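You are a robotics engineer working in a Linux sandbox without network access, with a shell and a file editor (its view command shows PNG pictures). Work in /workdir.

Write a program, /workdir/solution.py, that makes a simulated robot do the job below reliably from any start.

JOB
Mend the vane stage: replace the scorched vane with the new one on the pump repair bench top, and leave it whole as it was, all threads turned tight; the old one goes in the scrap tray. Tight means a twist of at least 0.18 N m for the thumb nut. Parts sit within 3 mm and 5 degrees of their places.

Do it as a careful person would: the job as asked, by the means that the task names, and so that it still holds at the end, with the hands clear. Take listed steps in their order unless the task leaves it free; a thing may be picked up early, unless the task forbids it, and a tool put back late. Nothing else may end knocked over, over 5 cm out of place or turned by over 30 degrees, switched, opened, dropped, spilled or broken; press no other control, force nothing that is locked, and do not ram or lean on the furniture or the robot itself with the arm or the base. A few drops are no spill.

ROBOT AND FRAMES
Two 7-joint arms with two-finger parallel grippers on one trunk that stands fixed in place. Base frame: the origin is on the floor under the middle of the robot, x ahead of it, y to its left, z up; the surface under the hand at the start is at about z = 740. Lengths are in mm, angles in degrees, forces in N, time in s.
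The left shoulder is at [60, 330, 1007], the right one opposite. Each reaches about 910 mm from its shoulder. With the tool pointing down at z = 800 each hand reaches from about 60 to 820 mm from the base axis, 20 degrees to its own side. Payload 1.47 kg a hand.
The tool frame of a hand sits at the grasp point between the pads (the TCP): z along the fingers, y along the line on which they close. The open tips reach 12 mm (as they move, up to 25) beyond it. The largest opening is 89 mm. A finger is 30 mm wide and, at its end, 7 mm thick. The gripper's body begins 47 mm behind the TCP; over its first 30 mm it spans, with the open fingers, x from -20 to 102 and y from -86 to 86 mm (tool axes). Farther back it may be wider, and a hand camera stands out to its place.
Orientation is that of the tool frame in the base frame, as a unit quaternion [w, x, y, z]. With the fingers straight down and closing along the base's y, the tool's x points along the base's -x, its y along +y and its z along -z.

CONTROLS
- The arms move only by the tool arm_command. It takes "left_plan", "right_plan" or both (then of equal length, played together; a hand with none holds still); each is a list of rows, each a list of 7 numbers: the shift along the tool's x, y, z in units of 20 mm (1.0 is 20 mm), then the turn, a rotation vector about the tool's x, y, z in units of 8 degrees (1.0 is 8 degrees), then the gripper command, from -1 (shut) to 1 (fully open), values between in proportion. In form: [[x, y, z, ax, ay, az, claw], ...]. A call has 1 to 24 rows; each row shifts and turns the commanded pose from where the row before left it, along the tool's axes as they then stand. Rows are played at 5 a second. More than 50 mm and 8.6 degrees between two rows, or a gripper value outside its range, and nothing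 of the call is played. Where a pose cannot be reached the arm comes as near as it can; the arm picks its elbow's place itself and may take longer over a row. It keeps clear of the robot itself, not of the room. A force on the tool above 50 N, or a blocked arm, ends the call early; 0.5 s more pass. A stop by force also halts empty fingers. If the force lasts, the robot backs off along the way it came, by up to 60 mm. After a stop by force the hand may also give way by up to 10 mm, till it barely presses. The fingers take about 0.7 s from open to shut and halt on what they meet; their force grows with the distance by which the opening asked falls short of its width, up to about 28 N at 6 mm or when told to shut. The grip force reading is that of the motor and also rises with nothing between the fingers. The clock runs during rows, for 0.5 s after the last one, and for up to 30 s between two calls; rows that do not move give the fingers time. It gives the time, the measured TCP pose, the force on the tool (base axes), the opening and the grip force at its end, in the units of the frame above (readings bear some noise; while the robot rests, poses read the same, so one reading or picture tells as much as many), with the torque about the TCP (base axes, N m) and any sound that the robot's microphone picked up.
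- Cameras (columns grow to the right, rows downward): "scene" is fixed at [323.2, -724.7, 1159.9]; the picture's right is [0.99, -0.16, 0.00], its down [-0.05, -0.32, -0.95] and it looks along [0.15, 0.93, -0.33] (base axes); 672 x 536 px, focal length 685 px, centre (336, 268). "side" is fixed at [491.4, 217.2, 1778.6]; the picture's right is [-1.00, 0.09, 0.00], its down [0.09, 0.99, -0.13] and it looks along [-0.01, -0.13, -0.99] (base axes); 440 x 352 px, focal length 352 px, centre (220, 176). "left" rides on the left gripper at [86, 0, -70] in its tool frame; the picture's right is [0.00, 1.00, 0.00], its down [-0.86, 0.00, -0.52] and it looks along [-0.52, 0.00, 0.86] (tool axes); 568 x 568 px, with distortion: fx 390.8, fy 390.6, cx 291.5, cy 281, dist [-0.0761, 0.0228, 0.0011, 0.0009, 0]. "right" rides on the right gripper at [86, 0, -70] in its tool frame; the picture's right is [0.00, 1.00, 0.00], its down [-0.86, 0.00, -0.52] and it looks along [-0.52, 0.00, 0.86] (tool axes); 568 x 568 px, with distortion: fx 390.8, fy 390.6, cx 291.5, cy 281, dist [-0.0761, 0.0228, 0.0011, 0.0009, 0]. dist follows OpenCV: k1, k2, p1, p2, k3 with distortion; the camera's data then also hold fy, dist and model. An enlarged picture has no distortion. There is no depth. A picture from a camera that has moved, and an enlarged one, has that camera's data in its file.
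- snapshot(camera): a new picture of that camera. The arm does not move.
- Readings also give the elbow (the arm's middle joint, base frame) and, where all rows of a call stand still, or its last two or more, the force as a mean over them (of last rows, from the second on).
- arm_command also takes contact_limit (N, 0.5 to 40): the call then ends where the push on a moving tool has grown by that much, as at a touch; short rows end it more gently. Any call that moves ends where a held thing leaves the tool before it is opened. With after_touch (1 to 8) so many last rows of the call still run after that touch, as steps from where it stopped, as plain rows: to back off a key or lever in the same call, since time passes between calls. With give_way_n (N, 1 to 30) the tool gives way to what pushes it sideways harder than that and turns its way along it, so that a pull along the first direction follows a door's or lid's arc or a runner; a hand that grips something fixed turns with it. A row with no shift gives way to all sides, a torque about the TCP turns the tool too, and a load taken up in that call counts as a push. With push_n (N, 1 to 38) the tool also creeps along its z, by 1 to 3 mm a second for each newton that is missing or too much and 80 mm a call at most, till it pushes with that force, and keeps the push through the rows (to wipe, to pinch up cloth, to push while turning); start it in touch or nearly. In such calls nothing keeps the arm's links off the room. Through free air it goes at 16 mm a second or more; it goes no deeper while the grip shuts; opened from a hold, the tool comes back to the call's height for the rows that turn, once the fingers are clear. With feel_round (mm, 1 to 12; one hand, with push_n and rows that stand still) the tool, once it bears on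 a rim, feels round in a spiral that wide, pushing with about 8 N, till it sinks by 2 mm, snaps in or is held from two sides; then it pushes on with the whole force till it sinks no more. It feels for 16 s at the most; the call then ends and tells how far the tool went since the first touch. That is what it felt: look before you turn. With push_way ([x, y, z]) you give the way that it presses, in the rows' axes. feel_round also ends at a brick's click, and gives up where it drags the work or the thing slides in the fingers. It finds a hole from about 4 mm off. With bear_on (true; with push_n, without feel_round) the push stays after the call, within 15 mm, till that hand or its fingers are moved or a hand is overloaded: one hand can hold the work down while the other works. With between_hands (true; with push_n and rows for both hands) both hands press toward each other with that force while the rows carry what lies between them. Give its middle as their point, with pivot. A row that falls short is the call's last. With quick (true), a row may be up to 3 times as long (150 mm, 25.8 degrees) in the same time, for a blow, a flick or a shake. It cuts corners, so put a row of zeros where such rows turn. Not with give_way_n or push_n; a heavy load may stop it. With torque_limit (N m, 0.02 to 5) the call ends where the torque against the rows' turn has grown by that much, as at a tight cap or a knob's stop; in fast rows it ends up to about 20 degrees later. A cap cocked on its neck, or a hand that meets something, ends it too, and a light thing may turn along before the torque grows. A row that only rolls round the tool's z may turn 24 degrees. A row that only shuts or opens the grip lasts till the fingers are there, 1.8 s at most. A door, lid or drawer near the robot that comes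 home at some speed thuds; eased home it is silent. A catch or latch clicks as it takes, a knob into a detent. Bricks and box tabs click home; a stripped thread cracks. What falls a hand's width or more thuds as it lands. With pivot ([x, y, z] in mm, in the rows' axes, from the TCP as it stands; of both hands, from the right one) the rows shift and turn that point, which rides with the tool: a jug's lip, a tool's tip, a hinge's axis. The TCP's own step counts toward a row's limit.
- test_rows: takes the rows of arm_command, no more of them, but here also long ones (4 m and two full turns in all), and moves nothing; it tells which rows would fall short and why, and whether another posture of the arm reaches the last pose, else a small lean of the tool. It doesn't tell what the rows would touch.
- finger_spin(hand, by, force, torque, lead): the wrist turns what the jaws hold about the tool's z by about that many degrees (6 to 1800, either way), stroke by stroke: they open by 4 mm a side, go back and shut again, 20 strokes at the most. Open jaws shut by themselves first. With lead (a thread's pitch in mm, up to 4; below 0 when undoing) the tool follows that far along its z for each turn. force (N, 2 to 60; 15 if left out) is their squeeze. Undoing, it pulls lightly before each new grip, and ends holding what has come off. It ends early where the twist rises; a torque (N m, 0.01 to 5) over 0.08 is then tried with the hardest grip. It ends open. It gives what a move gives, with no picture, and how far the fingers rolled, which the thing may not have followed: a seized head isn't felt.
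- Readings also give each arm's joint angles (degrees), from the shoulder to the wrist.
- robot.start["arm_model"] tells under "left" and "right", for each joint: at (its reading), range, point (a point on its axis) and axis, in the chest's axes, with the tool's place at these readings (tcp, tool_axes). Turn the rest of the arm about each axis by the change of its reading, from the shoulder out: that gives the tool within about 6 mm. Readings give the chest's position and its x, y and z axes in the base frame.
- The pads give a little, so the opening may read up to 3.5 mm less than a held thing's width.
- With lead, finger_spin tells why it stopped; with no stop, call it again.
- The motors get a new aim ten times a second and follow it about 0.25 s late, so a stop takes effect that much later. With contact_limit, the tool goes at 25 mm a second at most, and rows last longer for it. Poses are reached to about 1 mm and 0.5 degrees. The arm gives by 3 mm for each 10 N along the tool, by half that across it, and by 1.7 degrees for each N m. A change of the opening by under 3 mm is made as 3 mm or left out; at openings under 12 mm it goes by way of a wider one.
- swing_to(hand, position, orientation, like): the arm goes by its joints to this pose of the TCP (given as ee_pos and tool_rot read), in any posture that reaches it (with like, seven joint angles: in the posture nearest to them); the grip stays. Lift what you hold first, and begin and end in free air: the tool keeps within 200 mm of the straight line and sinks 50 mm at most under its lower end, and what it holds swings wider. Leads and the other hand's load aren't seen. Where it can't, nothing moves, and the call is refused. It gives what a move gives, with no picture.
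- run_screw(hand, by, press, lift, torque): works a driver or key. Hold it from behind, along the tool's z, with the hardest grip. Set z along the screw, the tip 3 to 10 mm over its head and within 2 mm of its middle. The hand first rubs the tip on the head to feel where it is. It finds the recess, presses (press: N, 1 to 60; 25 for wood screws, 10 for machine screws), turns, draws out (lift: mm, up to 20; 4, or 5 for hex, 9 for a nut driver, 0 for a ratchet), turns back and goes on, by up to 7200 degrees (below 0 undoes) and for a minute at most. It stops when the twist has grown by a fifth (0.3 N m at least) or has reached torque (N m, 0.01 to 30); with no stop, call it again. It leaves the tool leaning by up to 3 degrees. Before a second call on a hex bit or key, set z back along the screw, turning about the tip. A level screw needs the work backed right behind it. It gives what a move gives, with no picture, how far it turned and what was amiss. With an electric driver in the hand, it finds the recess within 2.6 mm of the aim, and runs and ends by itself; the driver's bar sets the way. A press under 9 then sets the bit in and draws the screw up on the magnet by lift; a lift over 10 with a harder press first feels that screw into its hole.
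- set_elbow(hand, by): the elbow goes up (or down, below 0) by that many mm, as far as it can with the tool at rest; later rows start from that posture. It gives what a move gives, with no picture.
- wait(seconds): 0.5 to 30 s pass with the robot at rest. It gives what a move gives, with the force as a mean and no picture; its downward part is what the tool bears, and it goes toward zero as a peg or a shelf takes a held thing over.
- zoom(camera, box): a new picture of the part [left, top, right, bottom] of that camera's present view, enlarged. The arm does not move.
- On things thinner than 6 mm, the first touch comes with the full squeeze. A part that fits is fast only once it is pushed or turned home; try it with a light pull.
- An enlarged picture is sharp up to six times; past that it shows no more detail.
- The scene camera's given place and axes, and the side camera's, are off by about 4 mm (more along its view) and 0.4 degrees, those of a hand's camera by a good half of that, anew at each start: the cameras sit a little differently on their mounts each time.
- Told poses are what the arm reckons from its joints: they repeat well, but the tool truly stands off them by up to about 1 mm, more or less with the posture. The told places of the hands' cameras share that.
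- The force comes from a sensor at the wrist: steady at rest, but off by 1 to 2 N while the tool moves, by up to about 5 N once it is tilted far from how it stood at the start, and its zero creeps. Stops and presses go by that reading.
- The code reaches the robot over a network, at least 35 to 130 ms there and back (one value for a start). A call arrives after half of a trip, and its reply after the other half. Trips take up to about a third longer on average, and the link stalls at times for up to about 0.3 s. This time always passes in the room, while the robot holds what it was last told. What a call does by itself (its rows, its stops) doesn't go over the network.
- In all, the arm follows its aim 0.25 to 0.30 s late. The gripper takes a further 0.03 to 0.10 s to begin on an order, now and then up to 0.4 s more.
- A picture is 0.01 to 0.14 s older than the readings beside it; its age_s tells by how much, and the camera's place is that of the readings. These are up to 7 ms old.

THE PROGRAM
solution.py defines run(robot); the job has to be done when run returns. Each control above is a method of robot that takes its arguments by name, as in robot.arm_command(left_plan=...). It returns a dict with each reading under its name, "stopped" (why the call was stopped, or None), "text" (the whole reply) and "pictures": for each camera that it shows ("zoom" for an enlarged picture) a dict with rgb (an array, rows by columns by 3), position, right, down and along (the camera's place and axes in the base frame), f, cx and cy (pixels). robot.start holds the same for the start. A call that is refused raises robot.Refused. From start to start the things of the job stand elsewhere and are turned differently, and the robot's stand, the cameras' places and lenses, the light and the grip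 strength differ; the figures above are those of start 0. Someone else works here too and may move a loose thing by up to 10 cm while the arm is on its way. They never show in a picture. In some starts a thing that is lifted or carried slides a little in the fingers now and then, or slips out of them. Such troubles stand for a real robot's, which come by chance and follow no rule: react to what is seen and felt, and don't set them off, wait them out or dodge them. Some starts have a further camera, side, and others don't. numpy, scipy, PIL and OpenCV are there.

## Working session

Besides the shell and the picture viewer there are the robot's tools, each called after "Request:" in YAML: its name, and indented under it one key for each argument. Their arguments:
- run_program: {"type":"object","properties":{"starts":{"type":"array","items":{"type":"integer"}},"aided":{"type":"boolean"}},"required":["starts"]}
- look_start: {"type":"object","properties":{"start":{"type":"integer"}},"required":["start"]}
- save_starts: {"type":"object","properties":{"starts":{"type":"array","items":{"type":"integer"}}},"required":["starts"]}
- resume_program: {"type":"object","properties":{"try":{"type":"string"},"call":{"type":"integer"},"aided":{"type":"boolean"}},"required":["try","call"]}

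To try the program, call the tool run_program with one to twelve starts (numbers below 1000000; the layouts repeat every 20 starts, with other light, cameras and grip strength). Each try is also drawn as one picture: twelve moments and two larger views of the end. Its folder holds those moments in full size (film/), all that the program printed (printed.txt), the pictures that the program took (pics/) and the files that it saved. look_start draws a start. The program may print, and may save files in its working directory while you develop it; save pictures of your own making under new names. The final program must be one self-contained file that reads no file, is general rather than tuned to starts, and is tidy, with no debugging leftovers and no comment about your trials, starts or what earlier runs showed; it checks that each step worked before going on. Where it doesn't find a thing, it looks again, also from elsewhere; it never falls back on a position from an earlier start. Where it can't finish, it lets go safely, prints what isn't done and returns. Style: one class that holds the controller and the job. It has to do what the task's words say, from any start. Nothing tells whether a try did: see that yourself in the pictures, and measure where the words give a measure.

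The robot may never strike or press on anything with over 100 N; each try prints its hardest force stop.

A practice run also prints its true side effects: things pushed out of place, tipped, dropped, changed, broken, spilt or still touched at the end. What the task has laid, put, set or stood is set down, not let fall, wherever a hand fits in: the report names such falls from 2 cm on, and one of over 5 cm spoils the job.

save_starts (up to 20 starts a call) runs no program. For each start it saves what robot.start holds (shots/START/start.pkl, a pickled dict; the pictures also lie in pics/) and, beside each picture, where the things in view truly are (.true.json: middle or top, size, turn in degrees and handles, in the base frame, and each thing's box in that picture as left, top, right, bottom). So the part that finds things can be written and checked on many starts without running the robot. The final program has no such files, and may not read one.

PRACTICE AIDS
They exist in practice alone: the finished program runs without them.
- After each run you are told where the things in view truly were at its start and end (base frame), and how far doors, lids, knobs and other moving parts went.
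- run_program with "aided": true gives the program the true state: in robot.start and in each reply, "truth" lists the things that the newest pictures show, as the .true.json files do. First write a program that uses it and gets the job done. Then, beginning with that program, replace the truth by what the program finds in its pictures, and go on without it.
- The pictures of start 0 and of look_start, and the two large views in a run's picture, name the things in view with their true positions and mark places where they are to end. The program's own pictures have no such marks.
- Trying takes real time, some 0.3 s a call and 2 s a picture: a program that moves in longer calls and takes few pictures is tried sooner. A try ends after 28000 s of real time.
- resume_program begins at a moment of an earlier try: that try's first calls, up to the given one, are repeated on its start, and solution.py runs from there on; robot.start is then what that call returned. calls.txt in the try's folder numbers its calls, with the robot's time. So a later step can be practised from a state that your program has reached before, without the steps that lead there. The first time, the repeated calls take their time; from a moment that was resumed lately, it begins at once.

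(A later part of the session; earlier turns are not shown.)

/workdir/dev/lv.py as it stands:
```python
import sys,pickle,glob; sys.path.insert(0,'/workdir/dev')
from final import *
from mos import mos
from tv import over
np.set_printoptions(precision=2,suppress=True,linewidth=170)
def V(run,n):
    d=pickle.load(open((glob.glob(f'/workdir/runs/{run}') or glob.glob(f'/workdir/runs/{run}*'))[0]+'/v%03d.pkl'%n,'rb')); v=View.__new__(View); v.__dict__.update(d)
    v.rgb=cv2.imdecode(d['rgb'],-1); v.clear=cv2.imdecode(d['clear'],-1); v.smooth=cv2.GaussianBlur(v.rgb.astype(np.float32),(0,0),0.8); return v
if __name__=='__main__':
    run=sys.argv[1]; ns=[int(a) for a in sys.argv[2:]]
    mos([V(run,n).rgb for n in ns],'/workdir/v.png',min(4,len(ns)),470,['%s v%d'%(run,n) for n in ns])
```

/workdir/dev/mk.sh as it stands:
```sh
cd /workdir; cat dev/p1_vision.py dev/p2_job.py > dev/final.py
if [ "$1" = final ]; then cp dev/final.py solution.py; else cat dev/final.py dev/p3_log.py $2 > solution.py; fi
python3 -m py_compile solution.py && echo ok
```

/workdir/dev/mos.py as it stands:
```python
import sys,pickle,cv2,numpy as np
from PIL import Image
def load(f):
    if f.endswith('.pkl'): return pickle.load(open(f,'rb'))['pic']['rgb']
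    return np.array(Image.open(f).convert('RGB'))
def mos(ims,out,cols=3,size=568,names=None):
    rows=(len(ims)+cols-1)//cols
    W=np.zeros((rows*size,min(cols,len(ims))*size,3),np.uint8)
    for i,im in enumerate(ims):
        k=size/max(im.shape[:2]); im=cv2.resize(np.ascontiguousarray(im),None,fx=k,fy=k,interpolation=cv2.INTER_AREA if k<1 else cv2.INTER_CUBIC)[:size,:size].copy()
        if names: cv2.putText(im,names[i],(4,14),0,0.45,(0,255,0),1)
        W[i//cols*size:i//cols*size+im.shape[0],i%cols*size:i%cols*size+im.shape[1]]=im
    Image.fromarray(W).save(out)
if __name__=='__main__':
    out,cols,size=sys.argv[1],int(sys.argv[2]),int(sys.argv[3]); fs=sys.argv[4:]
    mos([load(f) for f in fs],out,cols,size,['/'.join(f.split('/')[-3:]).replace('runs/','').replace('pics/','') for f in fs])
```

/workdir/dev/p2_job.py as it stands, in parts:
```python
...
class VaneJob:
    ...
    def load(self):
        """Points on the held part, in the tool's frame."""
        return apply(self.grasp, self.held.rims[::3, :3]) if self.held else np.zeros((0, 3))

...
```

```bash
cd /workdir && (cat dev/e8.py; echo "_SEED=3") > /tmp/x.py; sh dev/mk.sh dev /tmp/x.py
```

```text
ok
```

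Request:
run_program:
  starts: [62,64,72,73,74,75,76,77,78,79,80,81]
  aided: true

```text
start 62: the program ran to its end; ended at 1339 s after 820 calls; force stops 0; side effects: none; picture: runs/048_start62/film.png
truly, at the start (base frame, mm): vane middle [506.0, -200.0, 758.0], turned -90.0 degrees; stator ring middle [446.0, 50.0, 801.0], turned -90.0 degrees; end cover middle [446.0, 50.0, 828.0], turned -90.0 degrees; thumb nut middle [446.0, 100.0, 830.0], turned -90.0 degrees; thumb nut middle [446.0, 0.0, 830.0], turned -90.0 degrees; scrap top [391.0, 334.0, 744.0], turned -64.0 degrees; scrap tray middle [391.0, 334.0, 752.0], turned -64.0 degrees; vane stage leaflet middle [666.0, 126.0, 873.0], turned -92.0 degrees
truly, at the end (base frame, mm): vane middle [447.0, 30.0, 800.0], turned -90.0 degrees; vane middle [446.0, 71.0, 800.0], turned -90.0 degrees; stator ring middle [447.0, 50.0, 801.0], turned -90.0 degrees; end cover middle [446.0, 50.0, 828.0], turned -90.0 degrees; thumb nut middle [446.0, 100.0, 830.0], turned 96.0 degrees; thumb nut middle [446.0, 0.0, 830.0], turned 76.0 degrees; scorched vane middle [387.0, 334.0, 758.0], turned -90.0 degrees; scrap top [391.0, 334.0, 744.0], turned -64.0 degrees; scrap tray middle [391.0, 334.0, 752.0], turned -64.0 degrees; ring binder middle [736.0, 590.0, 899.0], turned -90.0 degrees
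 649.0    ! DROPPED new vane d64 at rel [ -29.33 -210.63   39.85]
 976.8   ! DROPPED new vane d29 at rel [ -22.86 -118.16   36.32]
end t 1339.0 real 859 short 0 unwind 5 lost 4 seek 8

start 64: the program ran to its end; ended at 875 s after 568 calls; force stops 0; side effects: none; picture: runs/048_start64/film.png
truly, at the start (base frame, mm): vane middle [606.0, -350.0, 758.0], turned -90.0 degrees; stator ring middle [546.0, -100.0, 801.0], turned -90.0 degrees; end cover middle [546.0, -100.0, 828.0], turned -90.0 degrees; thumb nut middle [546.0, -50.0, 830.0], turned -90.0 degrees; thumb nut middle [546.0, -150.0, 830.0], turned -90.0 degrees; scrap top [573.0, 181.0, 744.0], turned -108.0 degrees; scrap tray middle [573.0, 181.0, 752.0], turned -108.0 degrees
truly, at the end (base frame, mm): vane middle [546.0, -120.0, 800.0], turned -91.0 degrees; stator ring middle [546.0, -99.0, 801.0], turned -90.0 degrees; end cover middle [547.0, -100.0, 828.0], turned -90.0 degrees; thumb nut middle [546.0, -50.0, 830.0], turned 76.0 degrees; thumb nut middle [546.0, -150.0, 830.0], turned 79.0 degrees; scorched vane middle [573.0, 182.0, 753.0], turned -110.0 degrees; scrap top [573.0, 181.0, 744.0], turned -108.0 degrees; scrap tray middle [573.0, 181.0, 752.0], turned -108.0 degrees
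 266.4   ! DROPPED thumb nut d115 at rel [ -1.1  150.59  37.11]
 392.7   ! DROPPED scorched vane d233 at rel [ 20.98 223.17  40.11]
 504.4   ! DROPPED new vane d109 at rel [  34.29 -162.3    38.92]
end t 875.4 real 638 short 0 unwind 1 lost 3 seek 3

start 72: the program ran to its end; ended at 793 s after 491 calls; force stops 0; side effects: none; picture: runs/048_start72/film.png
truly, at the start (base frame, mm): vane middle [506.0, -200.0, 758.0], turned -90.0 degrees; stator ring middle [446.0, 50.0, 801.0], turned -90.0 degrees; end cover middle [446.0, 50.0, 828.0], turned -90.0 degrees; thumb nut middle [446.0, 100.0, 830.0], turned -90.0 degrees; thumb nut middle [446.0, 0.0, 830.0], turned -90.0 degrees; scrap top [471.0, 275.0, 744.0], turned -81.0 degrees; scrap tray middle [471.0, 275.0, 752.0], turned -81.0 degrees; vane stage leaflet middle [738.0, 64.0, 873.0], turned -78.0 degrees
truly, at the end (base frame, mm): vane middle [446.0, 29.0, 800.0], turned -90.0 degrees; vane middle [446.0, 71.0, 800.0], turned -90.0 degrees; stator ring middle [446.0, 50.0, 801.0], turned -90.0 degrees; end cover middle [446.0, 51.0, 828.0], turned -90.0 degrees; thumb nut middle [446.0, 100.0, 830.0], turned 95.0 degrees; thumb nut middle [446.0, 0.0, 830.0], turned 77.0 degrees; scorched vane middle [472.0, 278.0, 758.0], turned -89.0 degrees; scrap top [471.0, 275.0, 744.0], turned -81.0 degrees; scrap tray middle [471.0, 275.0, 752.0], turned -81.0 degrees; ring binder middle [736.0, 590.0, 899.0], turned -90.0 degrees
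 310.8   ! DROPPED stator ring d108 at rel [-107.46   -0.1    72.08]
 471.1   ! DROPPED stator ring d112 at rel [-98.72  -7.27  83.11]
end t 792.5 real 570 short 0 unwind 1 lost 2 seek 2

start 73: the program ran to its end; ended at 1419 s after 862 calls; force stops 0; side effects: none; picture: runs/048_start73/film.png
truly, at the start (base frame, mm): vane middle [506.0, -250.0, 758.0], turned -90.0 degrees; stator ring middle [446.0, 0.0, 801.0], turned -90.0 degrees; end cover middle [446.0, 0.0, 828.0], turned -90.0 degrees; thumb nut middle [446.0, 50.0, 830.0], turned -90.0 degrees; thumb nut middle [446.0, -50.0, 830.0], turned -90.0 degrees; scrap top [484.0, 239.0, 744.0], turned -79.0 degrees; scrap tray middle [484.0, 239.0, 752.0], turned -79.0 degrees; vane stage leaflet middle [704.0, -47.0, 873.0], turned -79.0 degrees
truly, at the end (base frame, mm): vane middle [446.0, -22.0, 800.0], turned -89.0 degrees; vane middle [446.0, 21.0, 800.0], turned -90.0 degrees; stator ring middle [446.0, 0.0, 801.0], turned -90.0 degrees; end cover middle [447.0, 0.0, 828.0], turned -90.0 degrees; thumb nut middle [446.0, 50.0, 830.0], turned 91.0 degrees; thumb nut middle [446.0, -50.0, 830.0], turned 79.0 degrees; scorched vane middle [483.0, 238.0, 758.0], turned -89.0 degrees; scrap top [484.0, 239.0, 744.0], turned -79.0 degrees; scrap tray middle [484.0, 239.0, 752.0], turned -79.0 degrees; ring binder middle [736.0, 540.0, 899.0], turned -90.0 degrees
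 291.3   ! DROPPED end cover d157 at rel [ -89.81 -141.73   37.72]
 359.7   ! DROPPED stator ring d116 at rel [-121.16   -0.26   55.75]
 579.2   ! DROPPED new vane d229 at rel [  6.87 -50.42 102.88]
end t 1419.3 real 898 short 0 unwind 5 lost 3 seek 10

start 74: the program ran to its end; ended at 1096 s after 707 calls; force stops 0; side effects: none; picture: runs/048_start74/film.png
truly, at the start (base frame, mm): vane middle [506.0, -200.0, 758.0], turned -90.0 degrees; stator ring middle [446.0, 50.0, 801.0], turned -90.0 degrees; end cover middle [446.0, 50.0, 828.0], turned -90.0 degrees; thumb nut middle [446.0, 100.0, 830.0], turned -90.0 degrees; thumb nut middle [446.0, 0.0, 830.0], turned -90.0 degrees; scrap top [624.0, 248.0, 744.0], turned -91.0 degrees; vane stage leaflet middle [639.0, -73.0, 873.0], turned -88.0 degrees; scrap tray middle [624.0, 248.0, 752.0], turned -91.0 degrees
truly, at the end (base frame, mm): vane middle [446.0, 29.0, 800.0], turned -90.0 degrees; stator ring middle [447.0, 50.0, 801.0], turned -90.0 degrees; end cover middle [446.0, 51.0, 828.0], turned 90.0 degrees; thumb nut middle [446.0, 100.0, 830.0], turned 104.0 degrees; thumb nut middle [446.0, 0.0, 830.0], turned 62.0 degrees; scorched vane middle [618.0, 248.0, 758.0], turned 105.0 degrees; scrap top [624.0, 248.0, 744.0], turned -91.0 degrees; ring binder middle [736.0, 590.0, 899.0], turned -90.0 degrees
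 461.2   ! DROPPED end cover d194 at rel [ -0.68   0.55 102.13]
 741.2   ! DROPPED thumb nut d32 at rel [  -0.77 -118.56   62.93]
 903.1   ! DROPPED thumb nut d129 at rel [  0.89  50.2  104.31]
end t 1096.2 real 758 short 1 unwind 2 lost 3 seek 5

start 75: the program ran to its end; ended at 916 s after 567 calls; force stops 0; side effects: none; picture: runs/048_start75/film.png
truly, at the start (base frame, mm): vane middle [556.0, -200.0, 758.0], turned -90.0 degrees; stator ring middle [496.0, 50.0, 801.0], turned -90.0 degrees; end cover middle [496.0, 50.0, 828.0], turned -90.0 degrees; thumb nut middle [496.0, 100.0, 830.0], turned -90.0 degrees; thumb nut middle [496.0, 0.0, 830.0], turned -90.0 degrees; scrap top [438.0, 266.0, 744.0], turned -122.0 degrees; scrap tray middle [438.0, 266.0, 752.0], turned -122.0 degrees; ring binder middle [786.0, 590.0, 899.0], turned -90.0 degrees
truly, at the end (base frame, mm): stator ring middle [496.0, 50.0, 801.0], turned -90.0 degrees; end cover middle [496.0, 50.0, 828.0], turned -90.0 degrees; thumb nut middle [496.0, 100.0, 830.0], turned 108.0 degrees; thumb nut middle [496.0, 0.0, 830.0], turned 79.0 degrees; scorched vane middle [436.0, 266.0, 758.0], turned -92.0 degrees; scrap top [438.0, 266.0, 744.0], turned -122.0 degrees; scrap tray middle [438.0, 266.0, 752.0], turned -122.0 degrees
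 240.3   ! DROPPED thumb nut d105 at rel [-96.08  45.16  49.59]
 337.4   ! DROPPED end cover d38 at rel [-49.94 -14.92 103.59]
 512.1   ! DROPPED scorched vane d72 at rel [-20.08  58.57 102.3 ]
end t 915.7 real 698 short 0 unwind 3 lost 3 seek 3

start 76: the program ran to its end; ended at 827 s after 516 calls; force stops 0; side effects: none; picture: runs/048_start76/film.png
truly, at the start (base frame, mm): vane middle [656.0, -250.0, 758.0], turned -90.0 degrees; stator ring middle [596.0, 0.0, 801.0], turned -90.0 degrees; end cover middle [596.0, 0.0, 828.0], turned -90.0 degrees; thumb nut middle [596.0, 50.0, 830.0], turned -90.0 degrees; thumb nut middle [596.0, -50.0, 830.0], turned -90.0 degrees; scrap top [628.0, 274.0, 744.0], turned -103.0 degrees; scrap tray middle [628.0, 274.0, 752.0], turned -103.0 degrees
truly, at the end (base frame, mm): 
 295.0   ! DROPPED end cover d144 at rel [-149.69    0.08   36.84]
 446.9   ! DROPPED new vane d240 at rel [  0.02 -22.31 102.91]
end t 827.2 real 588 short 0 unwind 2 lost 2 seek 2

start 77: the program ran to its end; ended at 824 s after 610 calls; force stops 0; side effects: none; picture: runs/048_start77/film.png
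truly, at the start (base frame, mm): vane middle [506.0, -150.0, 758.0], turned -90.0 degrees; stator ring middle [446.0, 100.0, 801.0], turned -90.0 degrees; end cover middle [446.0, 100.0, 828.0], turned -90.0 degrees; thumb nut middle [446.0, 150.0, 830.0], turned -90.0 degrees; thumb nut middle [446.0, 50.0, 830.0], turned -90.0 degrees; scrap top [609.0, 316.0, 744.0], turned -88.0 degrees; vane stage leaflet middle [718.0, -6.0, 873.0], turned -95.0 degrees; scrap tray middle [609.0, 316.0, 752.0], turned -88.0 degrees
truly, at the end (base frame, mm): vane middle [506.0, -150.0, 758.0], turned -90.0 degrees; stator ring middle [442.0, -25.0, 755.0], turned -144.0 degrees; end cover middle [326.0, 103.0, 752.0], turned -90.0 degrees; thumb nut middle [401.0, 251.0, 747.0], turned 132.0 degrees; thumb nut middle [356.0, -65.0, 747.0], turned -23.0 degrees; scorched vane middle [447.0, 73.0, 795.0], turned 6.0 degrees; scrap top [609.0, 316.0, 744.0], turned -88.0 degrees; ring binder middle [736.0, 640.0, 899.0], turned -90.0 degrees
 338.5   ! DROPPED end cover d133 at rel [-135.63    0.53   37.84]
 402.9   ! DROPPED stator ring d148 at rel [  -0.69 -149.43   37.89]
 483.9   ! DROPPED scorched vane d31 at rel [  2.53  19.08 101.86]
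 815.2 ! take_out_vane Unfinished the scorched vane is not in the scrap tray
end t 823.9 real 533 short 0 unwind 1 lost 4 seek 3

start 78: the program ran to its end; ended at 764 s after 473 calls; force stops 0; side effects: none; picture: runs/048_start78/film.png
truly, at the start (base frame, mm): vane middle [506.0, -300.0, 758.0], turned -90.0 degrees; stator ring middle [446.0, -50.0, 801.0], turned -90.0 degrees; end cover middle [446.0, -50.0, 828.0], turned -90.0 degrees; thumb nut middle [446.0, 0.0, 830.0], turned -90.0 degrees; thumb nut middle [446.0, -100.0, 830.0], turned -90.0 degrees; scrap top [474.0, 169.0, 744.0], turned -99.0 degrees; scrap tray middle [474.0, 169.0, 752.0], turned -99.0 degrees; vane stage leaflet middle [692.0, -138.0, 873.0], turned -103.0 degrees
truly, at the end (base frame, mm): vane middle [445.0, -71.0, 800.0], turned -90.0 degrees; vane middle [446.0, -29.0, 800.0], turned -90.0 degrees; stator ring middle [447.0, -50.0, 801.0], turned -90.0 degrees; end cover middle [447.0, -50.0, 828.0], turned -90.0 degrees; thumb nut middle [446.0, 0.0, 830.0], turned 90.0 degrees; thumb nut middle [446.0, -100.0, 830.0], turned 77.0 degrees; scorched vane middle [472.0, 167.0, 758.0], turned -90.0 degrees; scrap top [474.0, 169.0, 744.0], turned -99.0 degrees; scrap tray middle [474.0, 169.0, 752.0], turned -99.0 degrees
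 279.8   ! DROPPED end cover d151 at rel [ -89.36 -142.26   37.64]
 380.6   ! DROPPED stator ring d128 at rel [-135.62    0.48   37.29]
end t 764.2 real 600 short 0 unwind 2 lost 2 seek 2

start 79: the program ran to its end; ended at 1118 s after 708 calls; force stops 2, the hardest at 54 N; side effects: vane bench ring binder was pushed out of place; picture: runs/048_start79/film.png
truly, at the start (base frame, mm): vane middle [506.0, -200.0, 758.0], turned -90.0 degrees; stator ring middle [446.0, 50.0, 801.0], turned -90.0 degrees; end cover middle [446.0, 50.0, 828.0], turned -90.0 degrees; thumb nut middle [446.0, 100.0, 830.0], turned -90.0 degrees; thumb nut middle [446.0, 0.0, 830.0], turned -90.0 degrees; scrap top [610.0, 315.0, 744.0], turned -94.0 degrees; vane stage leaflet middle [718.0, -72.0, 873.0], turned -104.0 degrees; scrap tray middle [610.0, 315.0, 752.0], turned -94.0 degrees
truly, at the end (base frame, mm): vane middle [446.0, 29.0, 800.0], turned -90.0 degrees; vane middle [446.0, 71.0, 800.0], turned -90.0 degrees; stator ring middle [447.0, 50.0, 801.0], turned -90.0 degrees; end cover middle [446.0, 50.0, 828.0], turned -90.0 degrees; thumb nut middle [446.0, 100.0, 830.0], turned 87.0 degrees; thumb nut middle [446.0, 0.0, 830.0], turned 67.0 degrees; scorched vane middle [600.0, 314.0, 753.0], turned 142.0 degrees; scrap top [610.0, 315.0, 744.0], turned -94.0 degrees
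 298.4   ! DROPPED stator ring d112 at rel [-59.47 -93.98 101.62]
 362.8    ! DROPPED stator ring d118 at rel [-104.58 -150.77   38.33]
 465.8   ! DROPPED scorched vane d104 at rel [  3.39  84.67 100.68]
end t 1118.3 real 807 short 3 unwind 5 lost 3 seek 4

start 80: the program ran to its end; ended at 798 s after 510 calls; force stops 0; side effects: none; picture: runs/048_start80/film.png
truly, at the start (base frame, mm): vane middle [506.0, -200.0, 758.0], turned -90.0 degrees; stator ring middle [446.0, 50.0, 801.0], turned -90.0 degrees; end cover middle [446.0, 50.0, 828.0], turned -90.0 degrees; thumb nut middle [446.0, 100.0, 830.0], turned -90.0 degrees; thumb nut middle [446.0, 0.0, 830.0], turned -90.0 degrees; scrap top [547.0, 359.0, 744.0], turned -123.0 degrees; scrap tray middle [547.0, 359.0, 752.0], turned -123.0 degrees; vane stage leaflet middle [719.0, 28.0, 873.0], turned -77.0 degrees
truly, at the end (base frame, mm): vane middle [446.0, 29.0, 800.0], turned -89.0 degrees; vane middle [446.0, 71.0, 800.0], turned -90.0 degrees; stator ring middle [446.0, 51.0, 801.0], turned -90.0 degrees; end cover middle [446.0, 50.0, 828.0], turned -90.0 degrees; thumb nut middle [446.0, 100.0, 830.0], turned 96.0 degrees; thumb nut middle [446.0, 0.0, 830.0], turned 79.0 degrees; scorched vane middle [546.0, 360.0, 747.0], turned -45.0 degrees; scrap top [547.0, 359.0, 744.0], turned -123.0 degrees; scrap tray middle [547.0, 359.0, 752.0], turned -123.0 degrees; ring binder middle [736.0, 590.0, 899.0], turned -90.0 degrees
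 344.3   ! DROPPED scorched vane d193 at rel [  0.09 186.55  41.41]
 408.8   ! DROPPED scorched vane d56 at rel [ 65.88 316.81  42.51]
end t 798.1 real 581 short 0 unwind 1 lost 2 seek 2

start 81: the program ran to its end; ended at 1241 s after 787 calls; force stops 0; side effects: none; picture: runs/048_start81/film.png
truly, at the start (base frame, mm): vane middle [606.0, -200.0, 758.0], turned -90.0 degrees; stator ring middle [546.0, 50.0, 801.0], turned -90.0 degrees; end cover middle [546.0, 50.0, 828.0], turned -90.0 degrees; thumb nut middle [546.0, 100.0, 830.0], turned -90.0 degrees; thumb nut middle [546.0, 0.0, 830.0], turned -90.0 degrees; scrap top [476.0, 346.0, 744.0], turned -68.0 degrees; scrap tray middle [476.0, 346.0, 752.0], turned -68.0 degrees
truly, at the end (base frame, mm): vane middle [546.0, 29.0, 800.0], turned 90.0 degrees; vane middle [546.0, 71.0, 800.0], turned -90.0 degrees; stator ring middle [546.0, 50.0, 801.0], turned -90.0 degrees; end cover middle [546.0, 51.0, 828.0], turned -90.0 degrees; thumb nut middle [546.0, 100.0, 830.0], turned 112.0 degrees; thumb nut middle [546.0, 0.0, 830.0], turned 64.0 degrees; scorched vane middle [475.0, 346.0, 758.0], turned -89.0 degrees; scrap top [476.0, 346.0, 744.0], turned -68.0 degrees; scrap tray middle [476.0, 346.0, 752.0], turned -68.0 degrees
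 335.9   ! DROPPED end cover d23 at rel [-25.63 -10.88 101.97]
 479.5   ! DROPPED stator ring d85 at rel [-71.57  46.15 102.3 ]
 603.4   ! DROPPED new vane d33 at rel [  45.44 -217.93   37.96]
end t 1241.0 real 850 short 0 unwind 5 lost 6 seek 9
```

```bash
cd /workdir && tail -n1 runs/048_start76/log.txt; awk '$1>465 && $1<720' runs/048_start79/log.txt | cut -c1-230 | grep -v "> seek" | head -40; echo; awk '$1>483 && $1<680' runs/048_start77/log.txt | cut -c1-200 | grep -v "> seek"| head -60
```

```text
The vane stage is mended.
 465.8   ! DROPPED scorched vane d104 at rel [  3.39  84.67 100.68]
 465.8  ! scrap Lost 
 465.8  scrapped = False 
 470.4  vane_at scorched vane <445.6 29.1 786.0 y89.8> = None q0.31 s-1.00
 481.1   UNWIND [117.4, -37.5, -77.8, 117.9, -38.2, 74.8, 72.2] -> [26.7, -3.6, -2.1, 120.6, -0.5, 62.6, 42.7] <471.5 142.8 970.5 y17.8 t0.5,0.1>
 490.8   likely_points (v45,v46,v47,v48) scorched vane [448.98 134.76 840.68] = ([397.98 -87.24 762.  ],[253.98 227.76 762.  ],[418.98 -51.24 746.  ]) 
 512.1   pose_in (v49,v50,v51,v52) scorched vane [397.98 -87.24 762.  ] = None q0.20 s-1.00
 532.0   pose_in (v53,v54,v55,v56) scorched vane [445.6   50.09 830.  ] = None q0.49 s-1.00
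 553.3   pose_in (v57,v58,v59,v60) scorched vane [253.98 227.76 762.  ] = None q0.00 s-1.00
 564.5   UNWIND [-72.5, -29.2, 108.2, 111.9, 31.9, 62.5, 105.6] -> [43.9, 6.0, 0.4, 100.9, 0.3, 73.1, 127.8] <423.4 -26.3 1020.9 y83.5 t-0.3,-0.2>
 578.9   pose_in (v61,v62,v63,v64) scorched vane [418.98 -51.24 746.  ] = None q0.40 s-1.00
 598.9   likely_points (v65,v66,v67,v68) scorched vane [ 345.6  -169.91  830.  ] = ([420.6  160.09 754.  ],[345.6  139.09 754.  ],[ 423.6  -214.91  746.  ]) 
 621.2   pose_in (v69,v70,v71,v72) scorched vane [420.6  160.09 754.  ] = None q0.24 s-1.00
 641.9   pose_in (v73,v74,v75,v76) scorched vane [345.6  139.09 754.  ] = None q0.17 s-1.00
 669.3   pose_in (v77,v78,v79,v80) scorched vane [ 423.6  -214.91  746.  ] = None q0.01 s-1.00
 682.0   UNWIND [55.3, -61.7, -47.8, 122.1, -42.4, 104.5, -74.9] -> [-28.5, -28.2, -1.5, 126.5, -0.8, 81.6, -119.5] <348.2 499.3 1070.3 y-89.8>
 699.0   likely_points (v81,v82,v83,v84) scorched vane [345.6  270.09 830.  ] = ([534.6  462.09 762.  ],[540.6  492.09 754.  ],[327.6  132.09 746.  ]) 
 711.8   UNWIND [-121.9, -46.4, 89.0, 117.5, 49.5, 72.1, 92.5] -> [-24.5, -0.5, 6.8, 108.8, -0.2, 71.5, 127.8] <513.7 475.5 1020.3 y145.4>
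 718.1   # stopped in row 6 (left hand): the force on the too  F [-0.4, -0.9, -1.2] w 88.9 [528.1, 472.0, 897.5] J [-30.1, 4.7, 12.9, 125.1, 0.6, 44.7, 12.7]
 719.9   TRAVEL SHORT <556.4 449.8 905.0 y-29.4> at <528.1 472.0 897.5 y30.5 t5.7,0.3> J [-30.1, 4.7, 12.9, 125.1, 0.6, 44.7, 12.7]

 483.9   ! DROPPED scorched vane d31 at rel [  2.53  19.08 101.86]
 483.9  ! scrap Lost 
 483.9  scrapped = False 
 487.8  vane_at scorched vane <445.6 78.4 786.1 y90.0> = <446.5 74.2 786.1 y96.0> q0.95 s1.00
 494.1  feel_to <446.9 70.1 837.5 y96.0 t-3.3,31.0> = -0.76  at <447.0 69.8 836.7 y96.2 t-3.3,31.3> F [-0.2, 0.2, 0.4] w 20.0
 499.1   feel_to <449.2 48.5 871.0 y96.0 t-3.3,31.0> = -0.07  at <449.0 48.6 871.2 y96.2 t-3.3,31.3> F [-0.4, 0.4, -0.1] w 20.0
 499.1  close_on scorched vane <446.5 74.2 786.1 y96.0> grip6 = False  at <449.0 48.6 871.2 y96.2 t-3.3,31.3> F [-0.4, 0.4, -0.1] w 20.0
 499.1  scrapped = False 
 502.4  vane_at scorched vane <445.6 78.4 786.1 y90.0> = <446.6 74.5 786.1 y96.1> q0.98 s1.00
 507.3  feel_to <447.1 70.1 837.5 y96.1 t-3.3,31.0> = -0.27  at <446.9 70.8 837.2 y96.3 t-3.2,31.0> F [-0.4, 0.3, 0.1] w 20.0
 512.3   feel_to <449.4 48.5 871.0 y96.1 t-3.3,31.0> = 0.58  at <449.8 48.8 870.5 y96.3 t-3.2,31.0> F [-0.8, 0.2, -0.1] w 20.0
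 512.3  close_on scorched vane <446.6 74.5 786.1 y96.1> grip6 = False  at <449.8 48.8 870.5 y96.3 t-3.2,31.0> F [-0.8, 0.2, -0.1] w 20.0
 512.3  scrapped = False 
 515.5  vane_at scorched vane <445.6 78.4 786.1 y90.0> = <446.8 74.4 786.1 y96.0> q0.98 s1.00
 520.0  feel_to <447.3 70.1 837.5 y96.0 t-3.3,31.0> = -0.56  at <447.0 70.6 836.9 y96.2 t-3.1,31.0> F [-0.6, 0.2, 0.2] w 20.0
 525.1   feel_to <449.5 48.5 871.0 y96.0 t-3.3,31.0> = 0.40  at <449.9 48.8 870.7 y96.1 t-3.0,31.1> F [-0.3, 0.4, 0.1] w 20.0
 525.1  close_on scorched vane <446.8 74.4 786.1 y96.0> grip6 = False  at <449.9 48.8 870.7 y96.1 t-3.0,31.1> F [-0.3, 0.4, 0.1] w 20.0
 525.1  scrapped = False 
 528.6  vane_at scorched vane <445.6 78.4 786.1 y90.0> = <446.7 74.6 786.1 y95.7> q0.98 s1.00
 533.3  feel_to <447.2 70.1 837.5 y95.7 t-3.1,31.1> = -0.65  at <447.1 70.7 836.8 y95.9 t-3.2,31.1> F [-0.4, 0.0, 0.2] w 20.0
 539.1   feel_to <449.3 48.5 871.0 y95.7 t-3.1,31.1> = 0.13  at <449.3 47.9 870.5 y96.0 t-3.1,31.0> F [-0.3, 0.4, -0.3] w 20.0
 539.1  close_on scorched vane <446.7 74.6 786.1 y95.7> grip6 = False  at <449.3 47.9 870.5 y96.0 t-3.1,31.0> F [-0.3, 0.4, -0.3] w 20.0
 539.1  scrapped = False 
 542.5  vane_at scorched vane <445.6 78.4 786.1 y90.0> = <446.8 74.2 786.1 y96.0> q0.95 s1.00
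 548.6  feel_to <447.3 70.1 837.5 y96.0 t-3.2,31.0> = -0.15  at <447.0 70.0 837.3 y95.9 t-3.1,31.3> F [-0.1, 0.3, 0.5] w 20.0
 554.0   feel_to <449.5 48.5 871.0 y96.0 t-3.2,31.0> = 0.29  at <449.1 48.5 870.7 y95.8 t-3.1,31.1> F [-0.4, 0.3, 0.0] w 20.0
 554.0  close_on scorched vane <446.8 74.2 786.1 y96.0> grip6 = False  at <449.1 48.5 870.7 y95.8 t-3.1,31.1> F [-0.4, 0.3, 0.0] w 20.0
 554.0  scrapped = False 
 557.4  vane_at scorched vane <445.6 78.4 786.1 y90.0> = <446.9 74.1 786.1 y95.8> q0.95 s1.00
 562.1  feel_to <447.3 70.1 837.5 y95.8 t-3.2,31.0> = -0.24  at <446.7 70.3 837.2 y95.8 t-3.0,31.1> F [-0.6, 0.1, 0.2] w 20.0
 567.2   feel_to <449.5 48.5 871.0 y95.8 t-3.2,31.0> = -0.05  at <448.8 48.0 870.8 y96.0 t-3.1,31.0> F [-0.6, 0.3, 0.0] w 20.0
 567.2  close_on scorched vane <446.9 74.1 786.1 y95.8> grip6 = False  at <448.8 48.0 870.8 y96.0 t-3.1,31.0> F [-0.6, 0.3, 0.0] w 20.0
 567.2  scrapped = False 
 570.4  vane_at scorched vane <445.6 78.4 786.1 y90.0> = <446.7 74.3 786.1 y96.0> q0.95 s1.00
 574.9  feel_to <447.2 70.1 837.5 y96.0 t-3.2,31.0> = 0.05  at <446.8 69.8 837.5 y96.1 t-3.3,31.2> F [-0.5, 0.1, 0.2] w 20.0
 580.0   feel_to <449.4 48.5 871.0 y96.0 t-3.2,31.0> = 0.62  at <449.1 48.8 870.5 y96.2 t-3.4,31.1> F [-0.3, 0.4, 0.0] w 20.0
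 580.0  close_on scorched vane <446.7 74.3 786.1 y96.0> grip6 = False  at <449.1 48.8 870.5 y96.2 t-3.4,31.1> F [-0.3, 0.4, 0.0] w 20.0
 580.0  scrapped = False 
 583.1  vane_at scorched vane <445.6 78.4 786.1 y90.0> = <446.7 74.3 786.1 y96.0> q0.95 s1.00
 590.2  feel_to <447.1 70.1 837.5 y96.0 t-3.2,31.0> = -0.25  at <447.3 70.1 837.2 y95.9 t-3.2,31.2> F [-0.3, 0.8, -0.1] w 20.0
 595.2   feel_to <449.4 48.5 871.0 y96.0 t-3.2,31.0> = -0.07  at <449.6 48.2 870.9 y95.9 t-3.2,31.1> F [-0.6, 0.0, 0.0] w 20.0
 595.2  close_on scorched vane <446.7 74.3 786.1 y96.0> grip6 = False  at <449.6 48.2 870.9 y95.9 t-3.2,31.1> F [-0.6, 0.0, 0.0] w 20.0
 595.2  scrapped = False 
 598.3  vane_at scorched vane <445.6 78.4 786.1 y90.0> = <446.7 74.2 786.1 y95.8> q0.95 s1.00
 602.8  feel_to <447.1 70.1 837.5 y95.8 t-3.2,31.0> = -0.44  at <447.3 69.5 837.0 y96.1 t-3.4,31.2> F [-0.4, 0.6, -0.1] w 20.0
 610.3   feel_to <449.4 48.5 871.0 y95.8 t-3.2,31.0> = 0.00  at <449.3 48.3 870.9 y96.1 t-3.4,31.2> F [-0.4, 0.6, -0.3] w 20.0
 610.3  close_on scorched vane <446.7 74.2 786.1 y95.8> grip6 = False  at <449.3 48.3 870.9 y96.1 t-3.4,31.2> F [-0.4, 0.6, -0.3] w 20.0
 610.3  scrapped = False 
 613.4  vane_at scorched vane <445.6 78.4 786.1 y90.0> = <446.5 74.3 786.1 y96.2> q0.98 s1.00
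 618.1  feel_to <447.0 70.1 837.5 y96.2 t-3.3,31.0> = 0.05  at <446.4 69.9 837.5 y96.6 t-3.3,31.2> F [-0.2, 0.3, 0.0] w 20.0
 624.4   feel_to <449.3 48.5 871.0 y96.2 t-3.3,31.0> = -0.42  at <449.5 47.7 871.0 y96.6 t-3.3,31.1> F [-0.3, 0.4, -0.2] w 20.0
 624.4  close_on scorched vane <446.5 74.3 786.1 y96.2> grip6 = False  at <449.5 47.7 871.0 y96.6 t-3.3,31.1> F [-0.3, 0.4, -0.2] w 20.0
 624.4  scrapped = False 
 627.5  vane_at scorched vane <445.6 78.4 786.1 y90.0> = <446.8 74.5 786.1 y95.5> q0.93 s1.00
 632.0  feel_to <447.2 70.1 837.5 y95.5 t-3.0,31.1> = -0.66  at <447.3 70.7 836.8 y96.0 t-3.1,31.2> F [-0.6, 0.7, -0.1] w 20.0
 637.0   feel_to <449.3 48.5 871.0 y95.5 t-3.0,31.1> = -0.12  at <449.7 47.8 870.7 y95.8 t-2.9,31.2> F [-0.5, 0.3, -0.3] w 20.0
 637.0  close_on scorched vane <446.8 74.5 786.1 y95.5> grip6 = False  at <449.7 47.8 870.7 y95.8 t-2.9,31.2> F [-0.5, 0.3, -0.3] w 20.0
 637.0  scrapped = False 
 640.3  vane_at scorched vane <445.6 78.4 786.1 y90.0> = <446.7 74.8 786.1 y95.1> q0.83 s1.00
 645.2  feel_to <447.2 70.1 837.5 y95.1 t-2.8,31.1> = -0.66  at <447.2 70.3 836.8 y95.2 t-2.6,31.3> F [-0.1, 0.6, 0.1] w 20.0
```

```bash
cd /workdir && awk '$1>718 && $1<830' runs/048_start79/log.txt | cut -c1-200 | grep -v "> seek" | head -20; echo; awk '$1>645' runs/048_start77/log.txt | cut -c1-200 | grep -v "> seek\|feel_to\|scrapped"| head -30;  python3 dev/lv.py 048_start79 45 46 47 48 81 82 83 84
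```

```text
 718.1   # stopped in row 6 (left hand): the force on the too  F [-0.4, -0.9, -1.2] w 88.9 [528.1, 472.0, 897.5] J [-30.1, 4.7, 12.9, 125.1, 0.6, 44.7, 12.7]
 719.9   TRAVEL SHORT <556.4 449.8 905.0 y-29.4> at <528.1 472.0 897.5 y30.5 t5.7,0.3> J [-30.1, 4.7, 12.9, 125.1, 0.6, 44.7, 12.7]
 726.4   pose_in (v85,v86,v87,v88) scorched vane [534.6  462.09 762.  ] = <548.4 462.7 748.5 y90.8 t-16.1,54.9> q0.91 s-1.00
 726.4  > pick_up left scorched vane
 726.4   best_hold scorched vane = (grip29,<533.0 472.5 769.3 y16.4 t-0.6,1.9>) 
 734.4   TRAVEL SHORT <533.5 471.0 814.2 y16.4 t-0.6,1.9> at <529.1 472.0 815.4 y16.2 t-1.1,2.3> J [-23.6, 16.9, 7.8, 122.7, -7.2, 41.2, 5.5]
 734.4  pick_up = False 
 734.4  scrapped = False 
 738.4   TRAVEL SHORT <445.6 20.7 887.4 y89.8 t0.1,31.2> at <445.2 22.1 892.4 y88.9 t-1.2,30.9> J [29.4, 30.6, 24.1, 91.0, -29.7, 90.1, 150.5]
 740.5  vane_at scorched vane <445.6 29.1 786.0 y89.8> = None q0.31 s-1.00
 759.7   likely_points (v90,v91,v92,v93) scorched vane [548.43 462.66 748.45] = ([542.43 483.66 754.  ],[515.43 723.66 762.  ],[398.43 252.66 762.  ]) 
 780.0   pose_in (v94,v95,v96,v97) scorched vane [542.43 483.66 754.  ] = <548.2 462.6 748.4 y92.8 t-15.8,55.1> q0.89 s-1.00
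 780.0  > pick_up left scorched vane
 780.0   best_hold scorched vane = (grip29,<538.2 474.4 771.4 y16.3 t-14.5,-3.2>) 
 789.1   feel_to <549.6 477.0 814.9 y16.3 t-14.5,-3.2> = 2.79  at <552.2 476.2 814.1 y16.1 t-14.2,-3.6> F [0.2, -0.1, -0.1] w 39.4
 793.9   feel_to <537.7 474.3 769.5 y16.3 t-14.5,-3.2> = -0.49  at <537.2 474.2 769.1 y16.1 t-14.2,-3.6> F [0.4, 0.2, -0.3] w 39.4
 794.9   close_on scorched vane <548.2 462.6 748.4 y92.8 t-15.8,55.1> grip29 = True  at <537.3 474.3 769.3 y16.1 t-14.2,-3.6> F [0.1, 0.2, 0.0] w 28.9
 796.6    feel_to <544.5 475.8 795.5 y16.3 t-14.5,-3.2> 14 = 0.02  at <544.2 475.6 795.6 y16.1 t-14.2,-3.6> F [0.1, 0.2, -0.3] w 28.9
 796.6   lift = True 
 796.6  pick_up = True 

 650.7  close_on scorched vane <446.7 74.8 786.1 y95.1> grip6 = False  at <449.7 48.1 870.6 y95.2 t-2.5,31.3> F [-0.3, 0.8, -0.3] w 20.0
 654.0  vane_at scorched vane <445.6 78.4 786.1 y90.0> = <446.7 74.2 786.1 y96.0> q0.98 s1.00
 663.7  close_on scorched vane <446.7 74.2 786.1 y96.0> grip6 = False  at <449.2 48.3 869.9 y96.2 t-3.2,31.2> F [-0.6, 0.3, 0.2] w 20.0
 666.8  vane_at scorched vane <445.6 78.4 786.1 y90.0> = <446.9 74.2 786.1 y95.9> q0.95 s1.00
 677.1  close_on scorched vane <446.9 74.2 786.1 y95.9> grip6 = False  at <450.1 48.8 871.2 y96.1 t-3.1,31.3> F [-0.4, 0.6, -0.1] w 20.0
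 680.5  vane_at scorched vane <445.6 78.4 786.1 y90.0> = <446.9 74.6 786.1 y95.4> q0.93 s1.00
 692.6  close_on scorched vane <446.9 74.6 786.1 y95.4> grip6 = False  at <448.6 49.2 870.4 y95.6 t-2.7,31.2> F [-0.8, 0.7, -0.1] w 20.0
 696.0  vane_at scorched vane <445.6 78.4 786.1 y90.0> = <446.7 74.4 786.1 y96.0> q0.95 s1.00
 706.6  close_on scorched vane <446.7 74.4 786.1 y96.0> grip6 = False  at <449.0 48.4 870.8 y96.1 t-3.0,31.3> F [-0.3, 0.7, 0.1] w 20.0
 709.8  vane_at scorched vane <445.6 78.4 786.1 y90.0> = <446.7 74.2 786.1 y95.9> q0.95 s1.00
 719.9  close_on scorched vane <446.7 74.2 786.1 y95.9> grip6 = False  at <449.3 48.0 870.5 y96.3 t-3.1,31.1> F [-0.3, 0.5, -0.2] w 20.0
 723.3  vane_at scorched vane <445.6 78.4 786.1 y90.0> = <446.7 74.4 786.1 y95.4> q0.93 s1.00
 734.9  close_on scorched vane <446.7 74.4 786.1 y95.4> grip6 = False  at <448.9 47.9 870.5 y95.5 t-2.8,31.2> F [-0.5, 0.3, 0.1] w 20.0
 738.2  vane_at scorched vane <445.6 78.4 786.1 y90.0> = <446.7 74.3 786.1 y95.8> q0.95 s1.00
 749.2  close_on scorched vane <446.7 74.3 786.1 y95.8> grip6 = False  at <450.0 48.4 870.9 y95.9 t-3.1,31.3> F [-0.4, 0.3, 0.3] w 20.0
 752.6  vane_at scorched vane <445.6 78.4 786.1 y90.0> = <446.8 74.3 786.1 y95.5> q0.93 s1.00
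 762.4  close_on scorched vane <446.8 74.3 786.1 y95.5> grip6 = False  at <450.0 48.5 870.6 y95.5 t-3.1,31.3> F [-0.7, 0.3, 0.4] w 20.0
 765.6  vane_at scorched vane <445.6 78.4 786.1 y90.0> = <446.8 74.4 786.1 y95.4> q0.98 s1.00
 775.8  close_on scorched vane <446.8 74.4 786.1 y95.4> grip6 = False  at <449.4 48.4 871.2 y95.4 t-2.7,31.3> F [-0.9, 0.3, 0.7] w 20.0
 779.0  vane_at scorched vane <445.6 78.4 786.1 y90.0> = <446.7 74.2 786.1 y95.8> q0.95 s1.00
 788.6  close_on scorched vane <446.7 74.2 786.1 y95.8> grip6 = False  at <450.0 48.2 870.1 y95.9 t-3.1,31.3> F [-0.4, 0.4, 0.1] w 20.0
 791.9  vane_at scorched vane <445.6 78.4 786.1 y90.0> = <446.5 74.3 786.1 y96.1> q0.98 s1.00
 802.0  close_on scorched vane <446.5 74.3 786.1 y96.1> grip6 = False  at <450.2 48.8 870.4 y96.3 t-3.2,31.2> F [-0.8, 0.4, -0.1] w 20.0
 805.5  vane_at scorched vane <445.6 78.4 786.1 y90.0> = <446.9 74.5 786.1 y95.9> q0.95 s1.00
 815.2  close_on scorched vane <446.9 74.5 786.1 y95.9> grip6 = False  at <450.3 48.7 870.0 y96.1 t-3.1,31.3> F [-0.2, 0.4, -0.1] w 20.0
 815.2 ! take_out_vane Unfinished the scorched vane is not in the scrap tray
Stopped: the scorched vane is not in the scrap tray. Not done: scrap the scorched vane, put the new vane in, put the stator ring on, put the end cover on, tighten the first thumb nut, tighten the seco
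```

View /workdir/v.png

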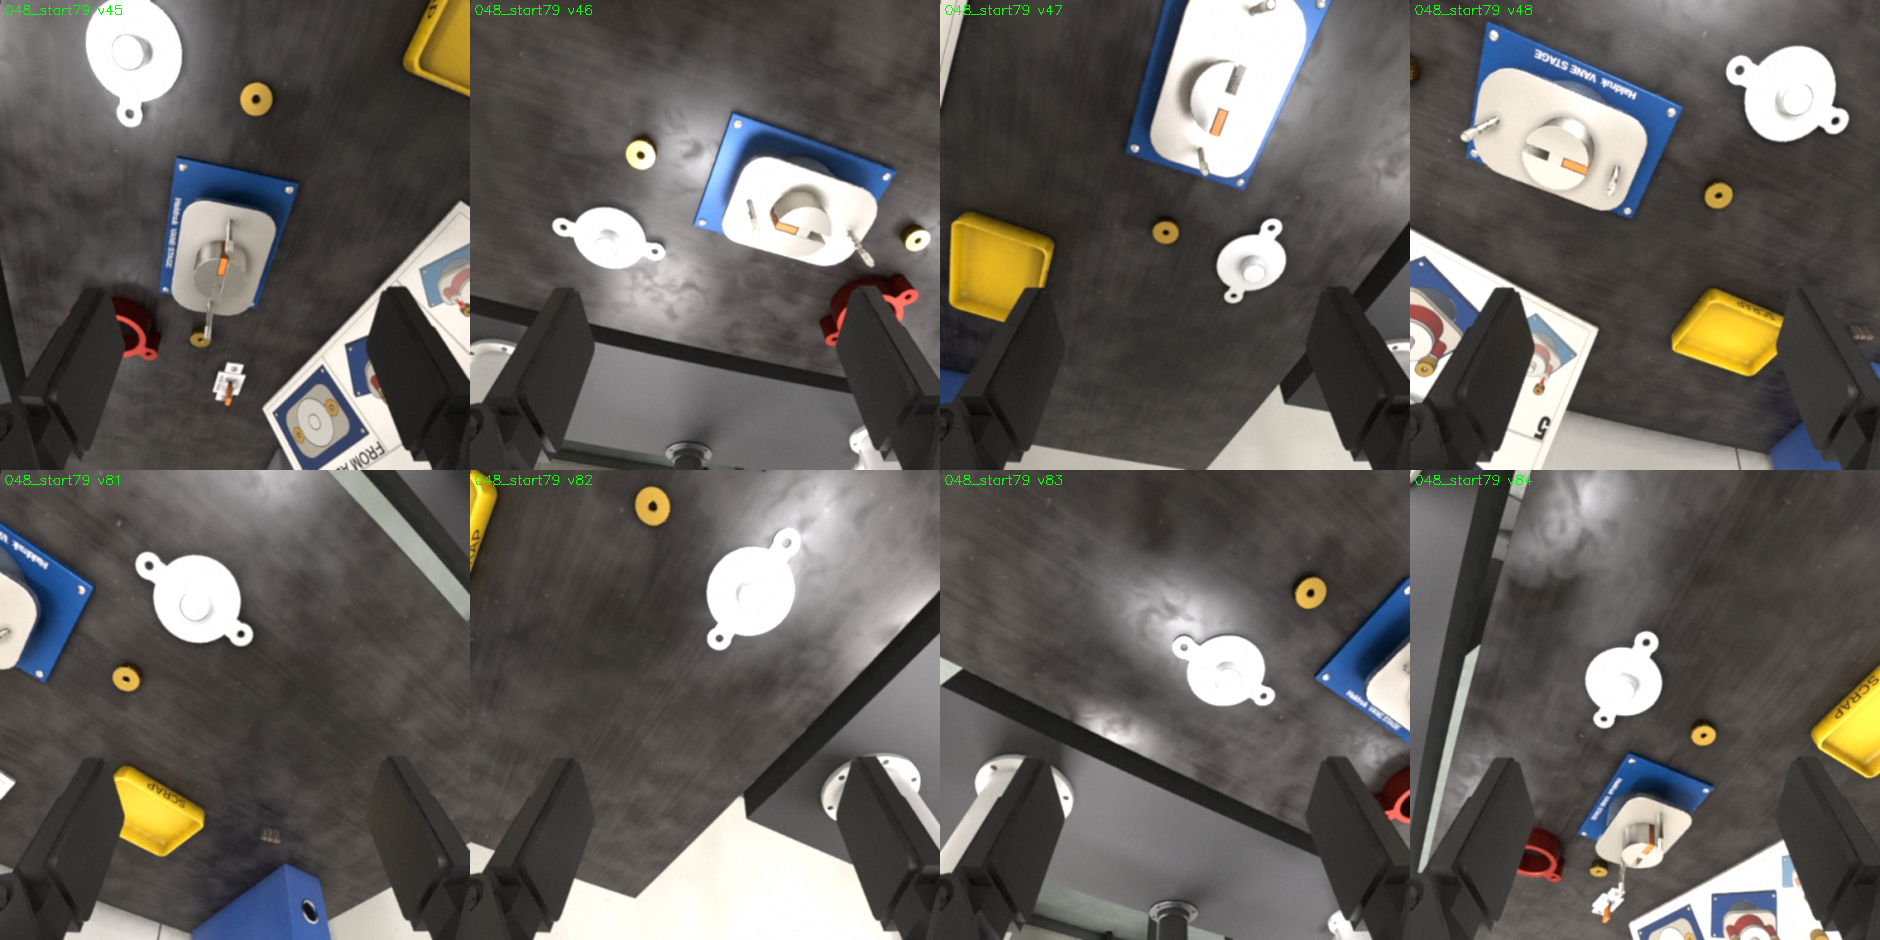

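```bash
cd /workdir && python3 - <<'EOF'
import json,glob,numpy as np
seen=set()
names=set()
for d in sorted(glob.glob('shots/*')):
    T={}
    for f in glob.glob(d+'/**/*.true.json',recursive=True):
        j=json.load(open(f)); j=j if isinstance(j,list) else j.get('things',j)
        for t in j: T[t['name']]=t
    names|=set(T)
    if 'ring binder' in T and 'end cover' in T:
        b=T['ring binder']; print(d,np.round(np.subtract(b['centre'],T['end cover']['centre'])),b.get('size'),b.get('yaw'))
print(names)
import pickle
for f in sorted(glob.glob('runs/048_start79/v08*.pkl')):
    for t in pickle.load(open(f,'rb'))['truth'] or []:
        if 'binder' in t['name']: print(f,{k:v for k,v in t.items() if k!='box'})
EOF
grep -h -o "ring binder middle [^;]*" runs/*/printed.txt 2>/dev/null | sort | uniq -c | head
```

```text
{'vane stage leaflet', 'end cover', 'vane', 'stator ring', 'scrap tray', 'scrap', 'thumb nut'}
runs/048_start79/v080.pkl {'name': 'ring binder', 'centre': [736.0, 590.0, 899.0], 'size': [78.0, 285.0, 318.0], 'yaw': -90.0, 'tilt': 0, 'foot_top_z': [740.0, 1058.0]}
runs/048_start79/v085.pkl {'name': 'ring binder', 'centre': [736.0, 590.0, 899.0], 'size': [78.0, 285.0, 318.0], 'yaw': -90.0, 'tilt': 0, 'foot_top_z': [740.0, 1058.0]}
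runs/048_start79/v086.pkl {'name': 'ring binder', 'centre': [752.0, 587.0, 899.0], 'size': [78.0, 285.0, 318.0], 'yaw': -88.0, 'tilt': 0, 'foot_top_z': [740.0, 1058.0]}
runs/048_start79/v087.pkl {'name': 'ring binder', 'centre': [756.0, 556.0, 899.0], 'size': [78.0, 285.0, 318.0], 'yaw': -73.0, 'tilt': 0, 'foot_top_z': [740.0, 1058.0]}
runs/048_start79/v088.pkl {'name': 'ring binder', 'centre': [763.0, 529.0, 899.0], 'size': [78.0, 285.0, 318.0], 'yaw': -60.0, 'tilt': 0, 'foot_top_z': [740.0, 1058.0]}
```

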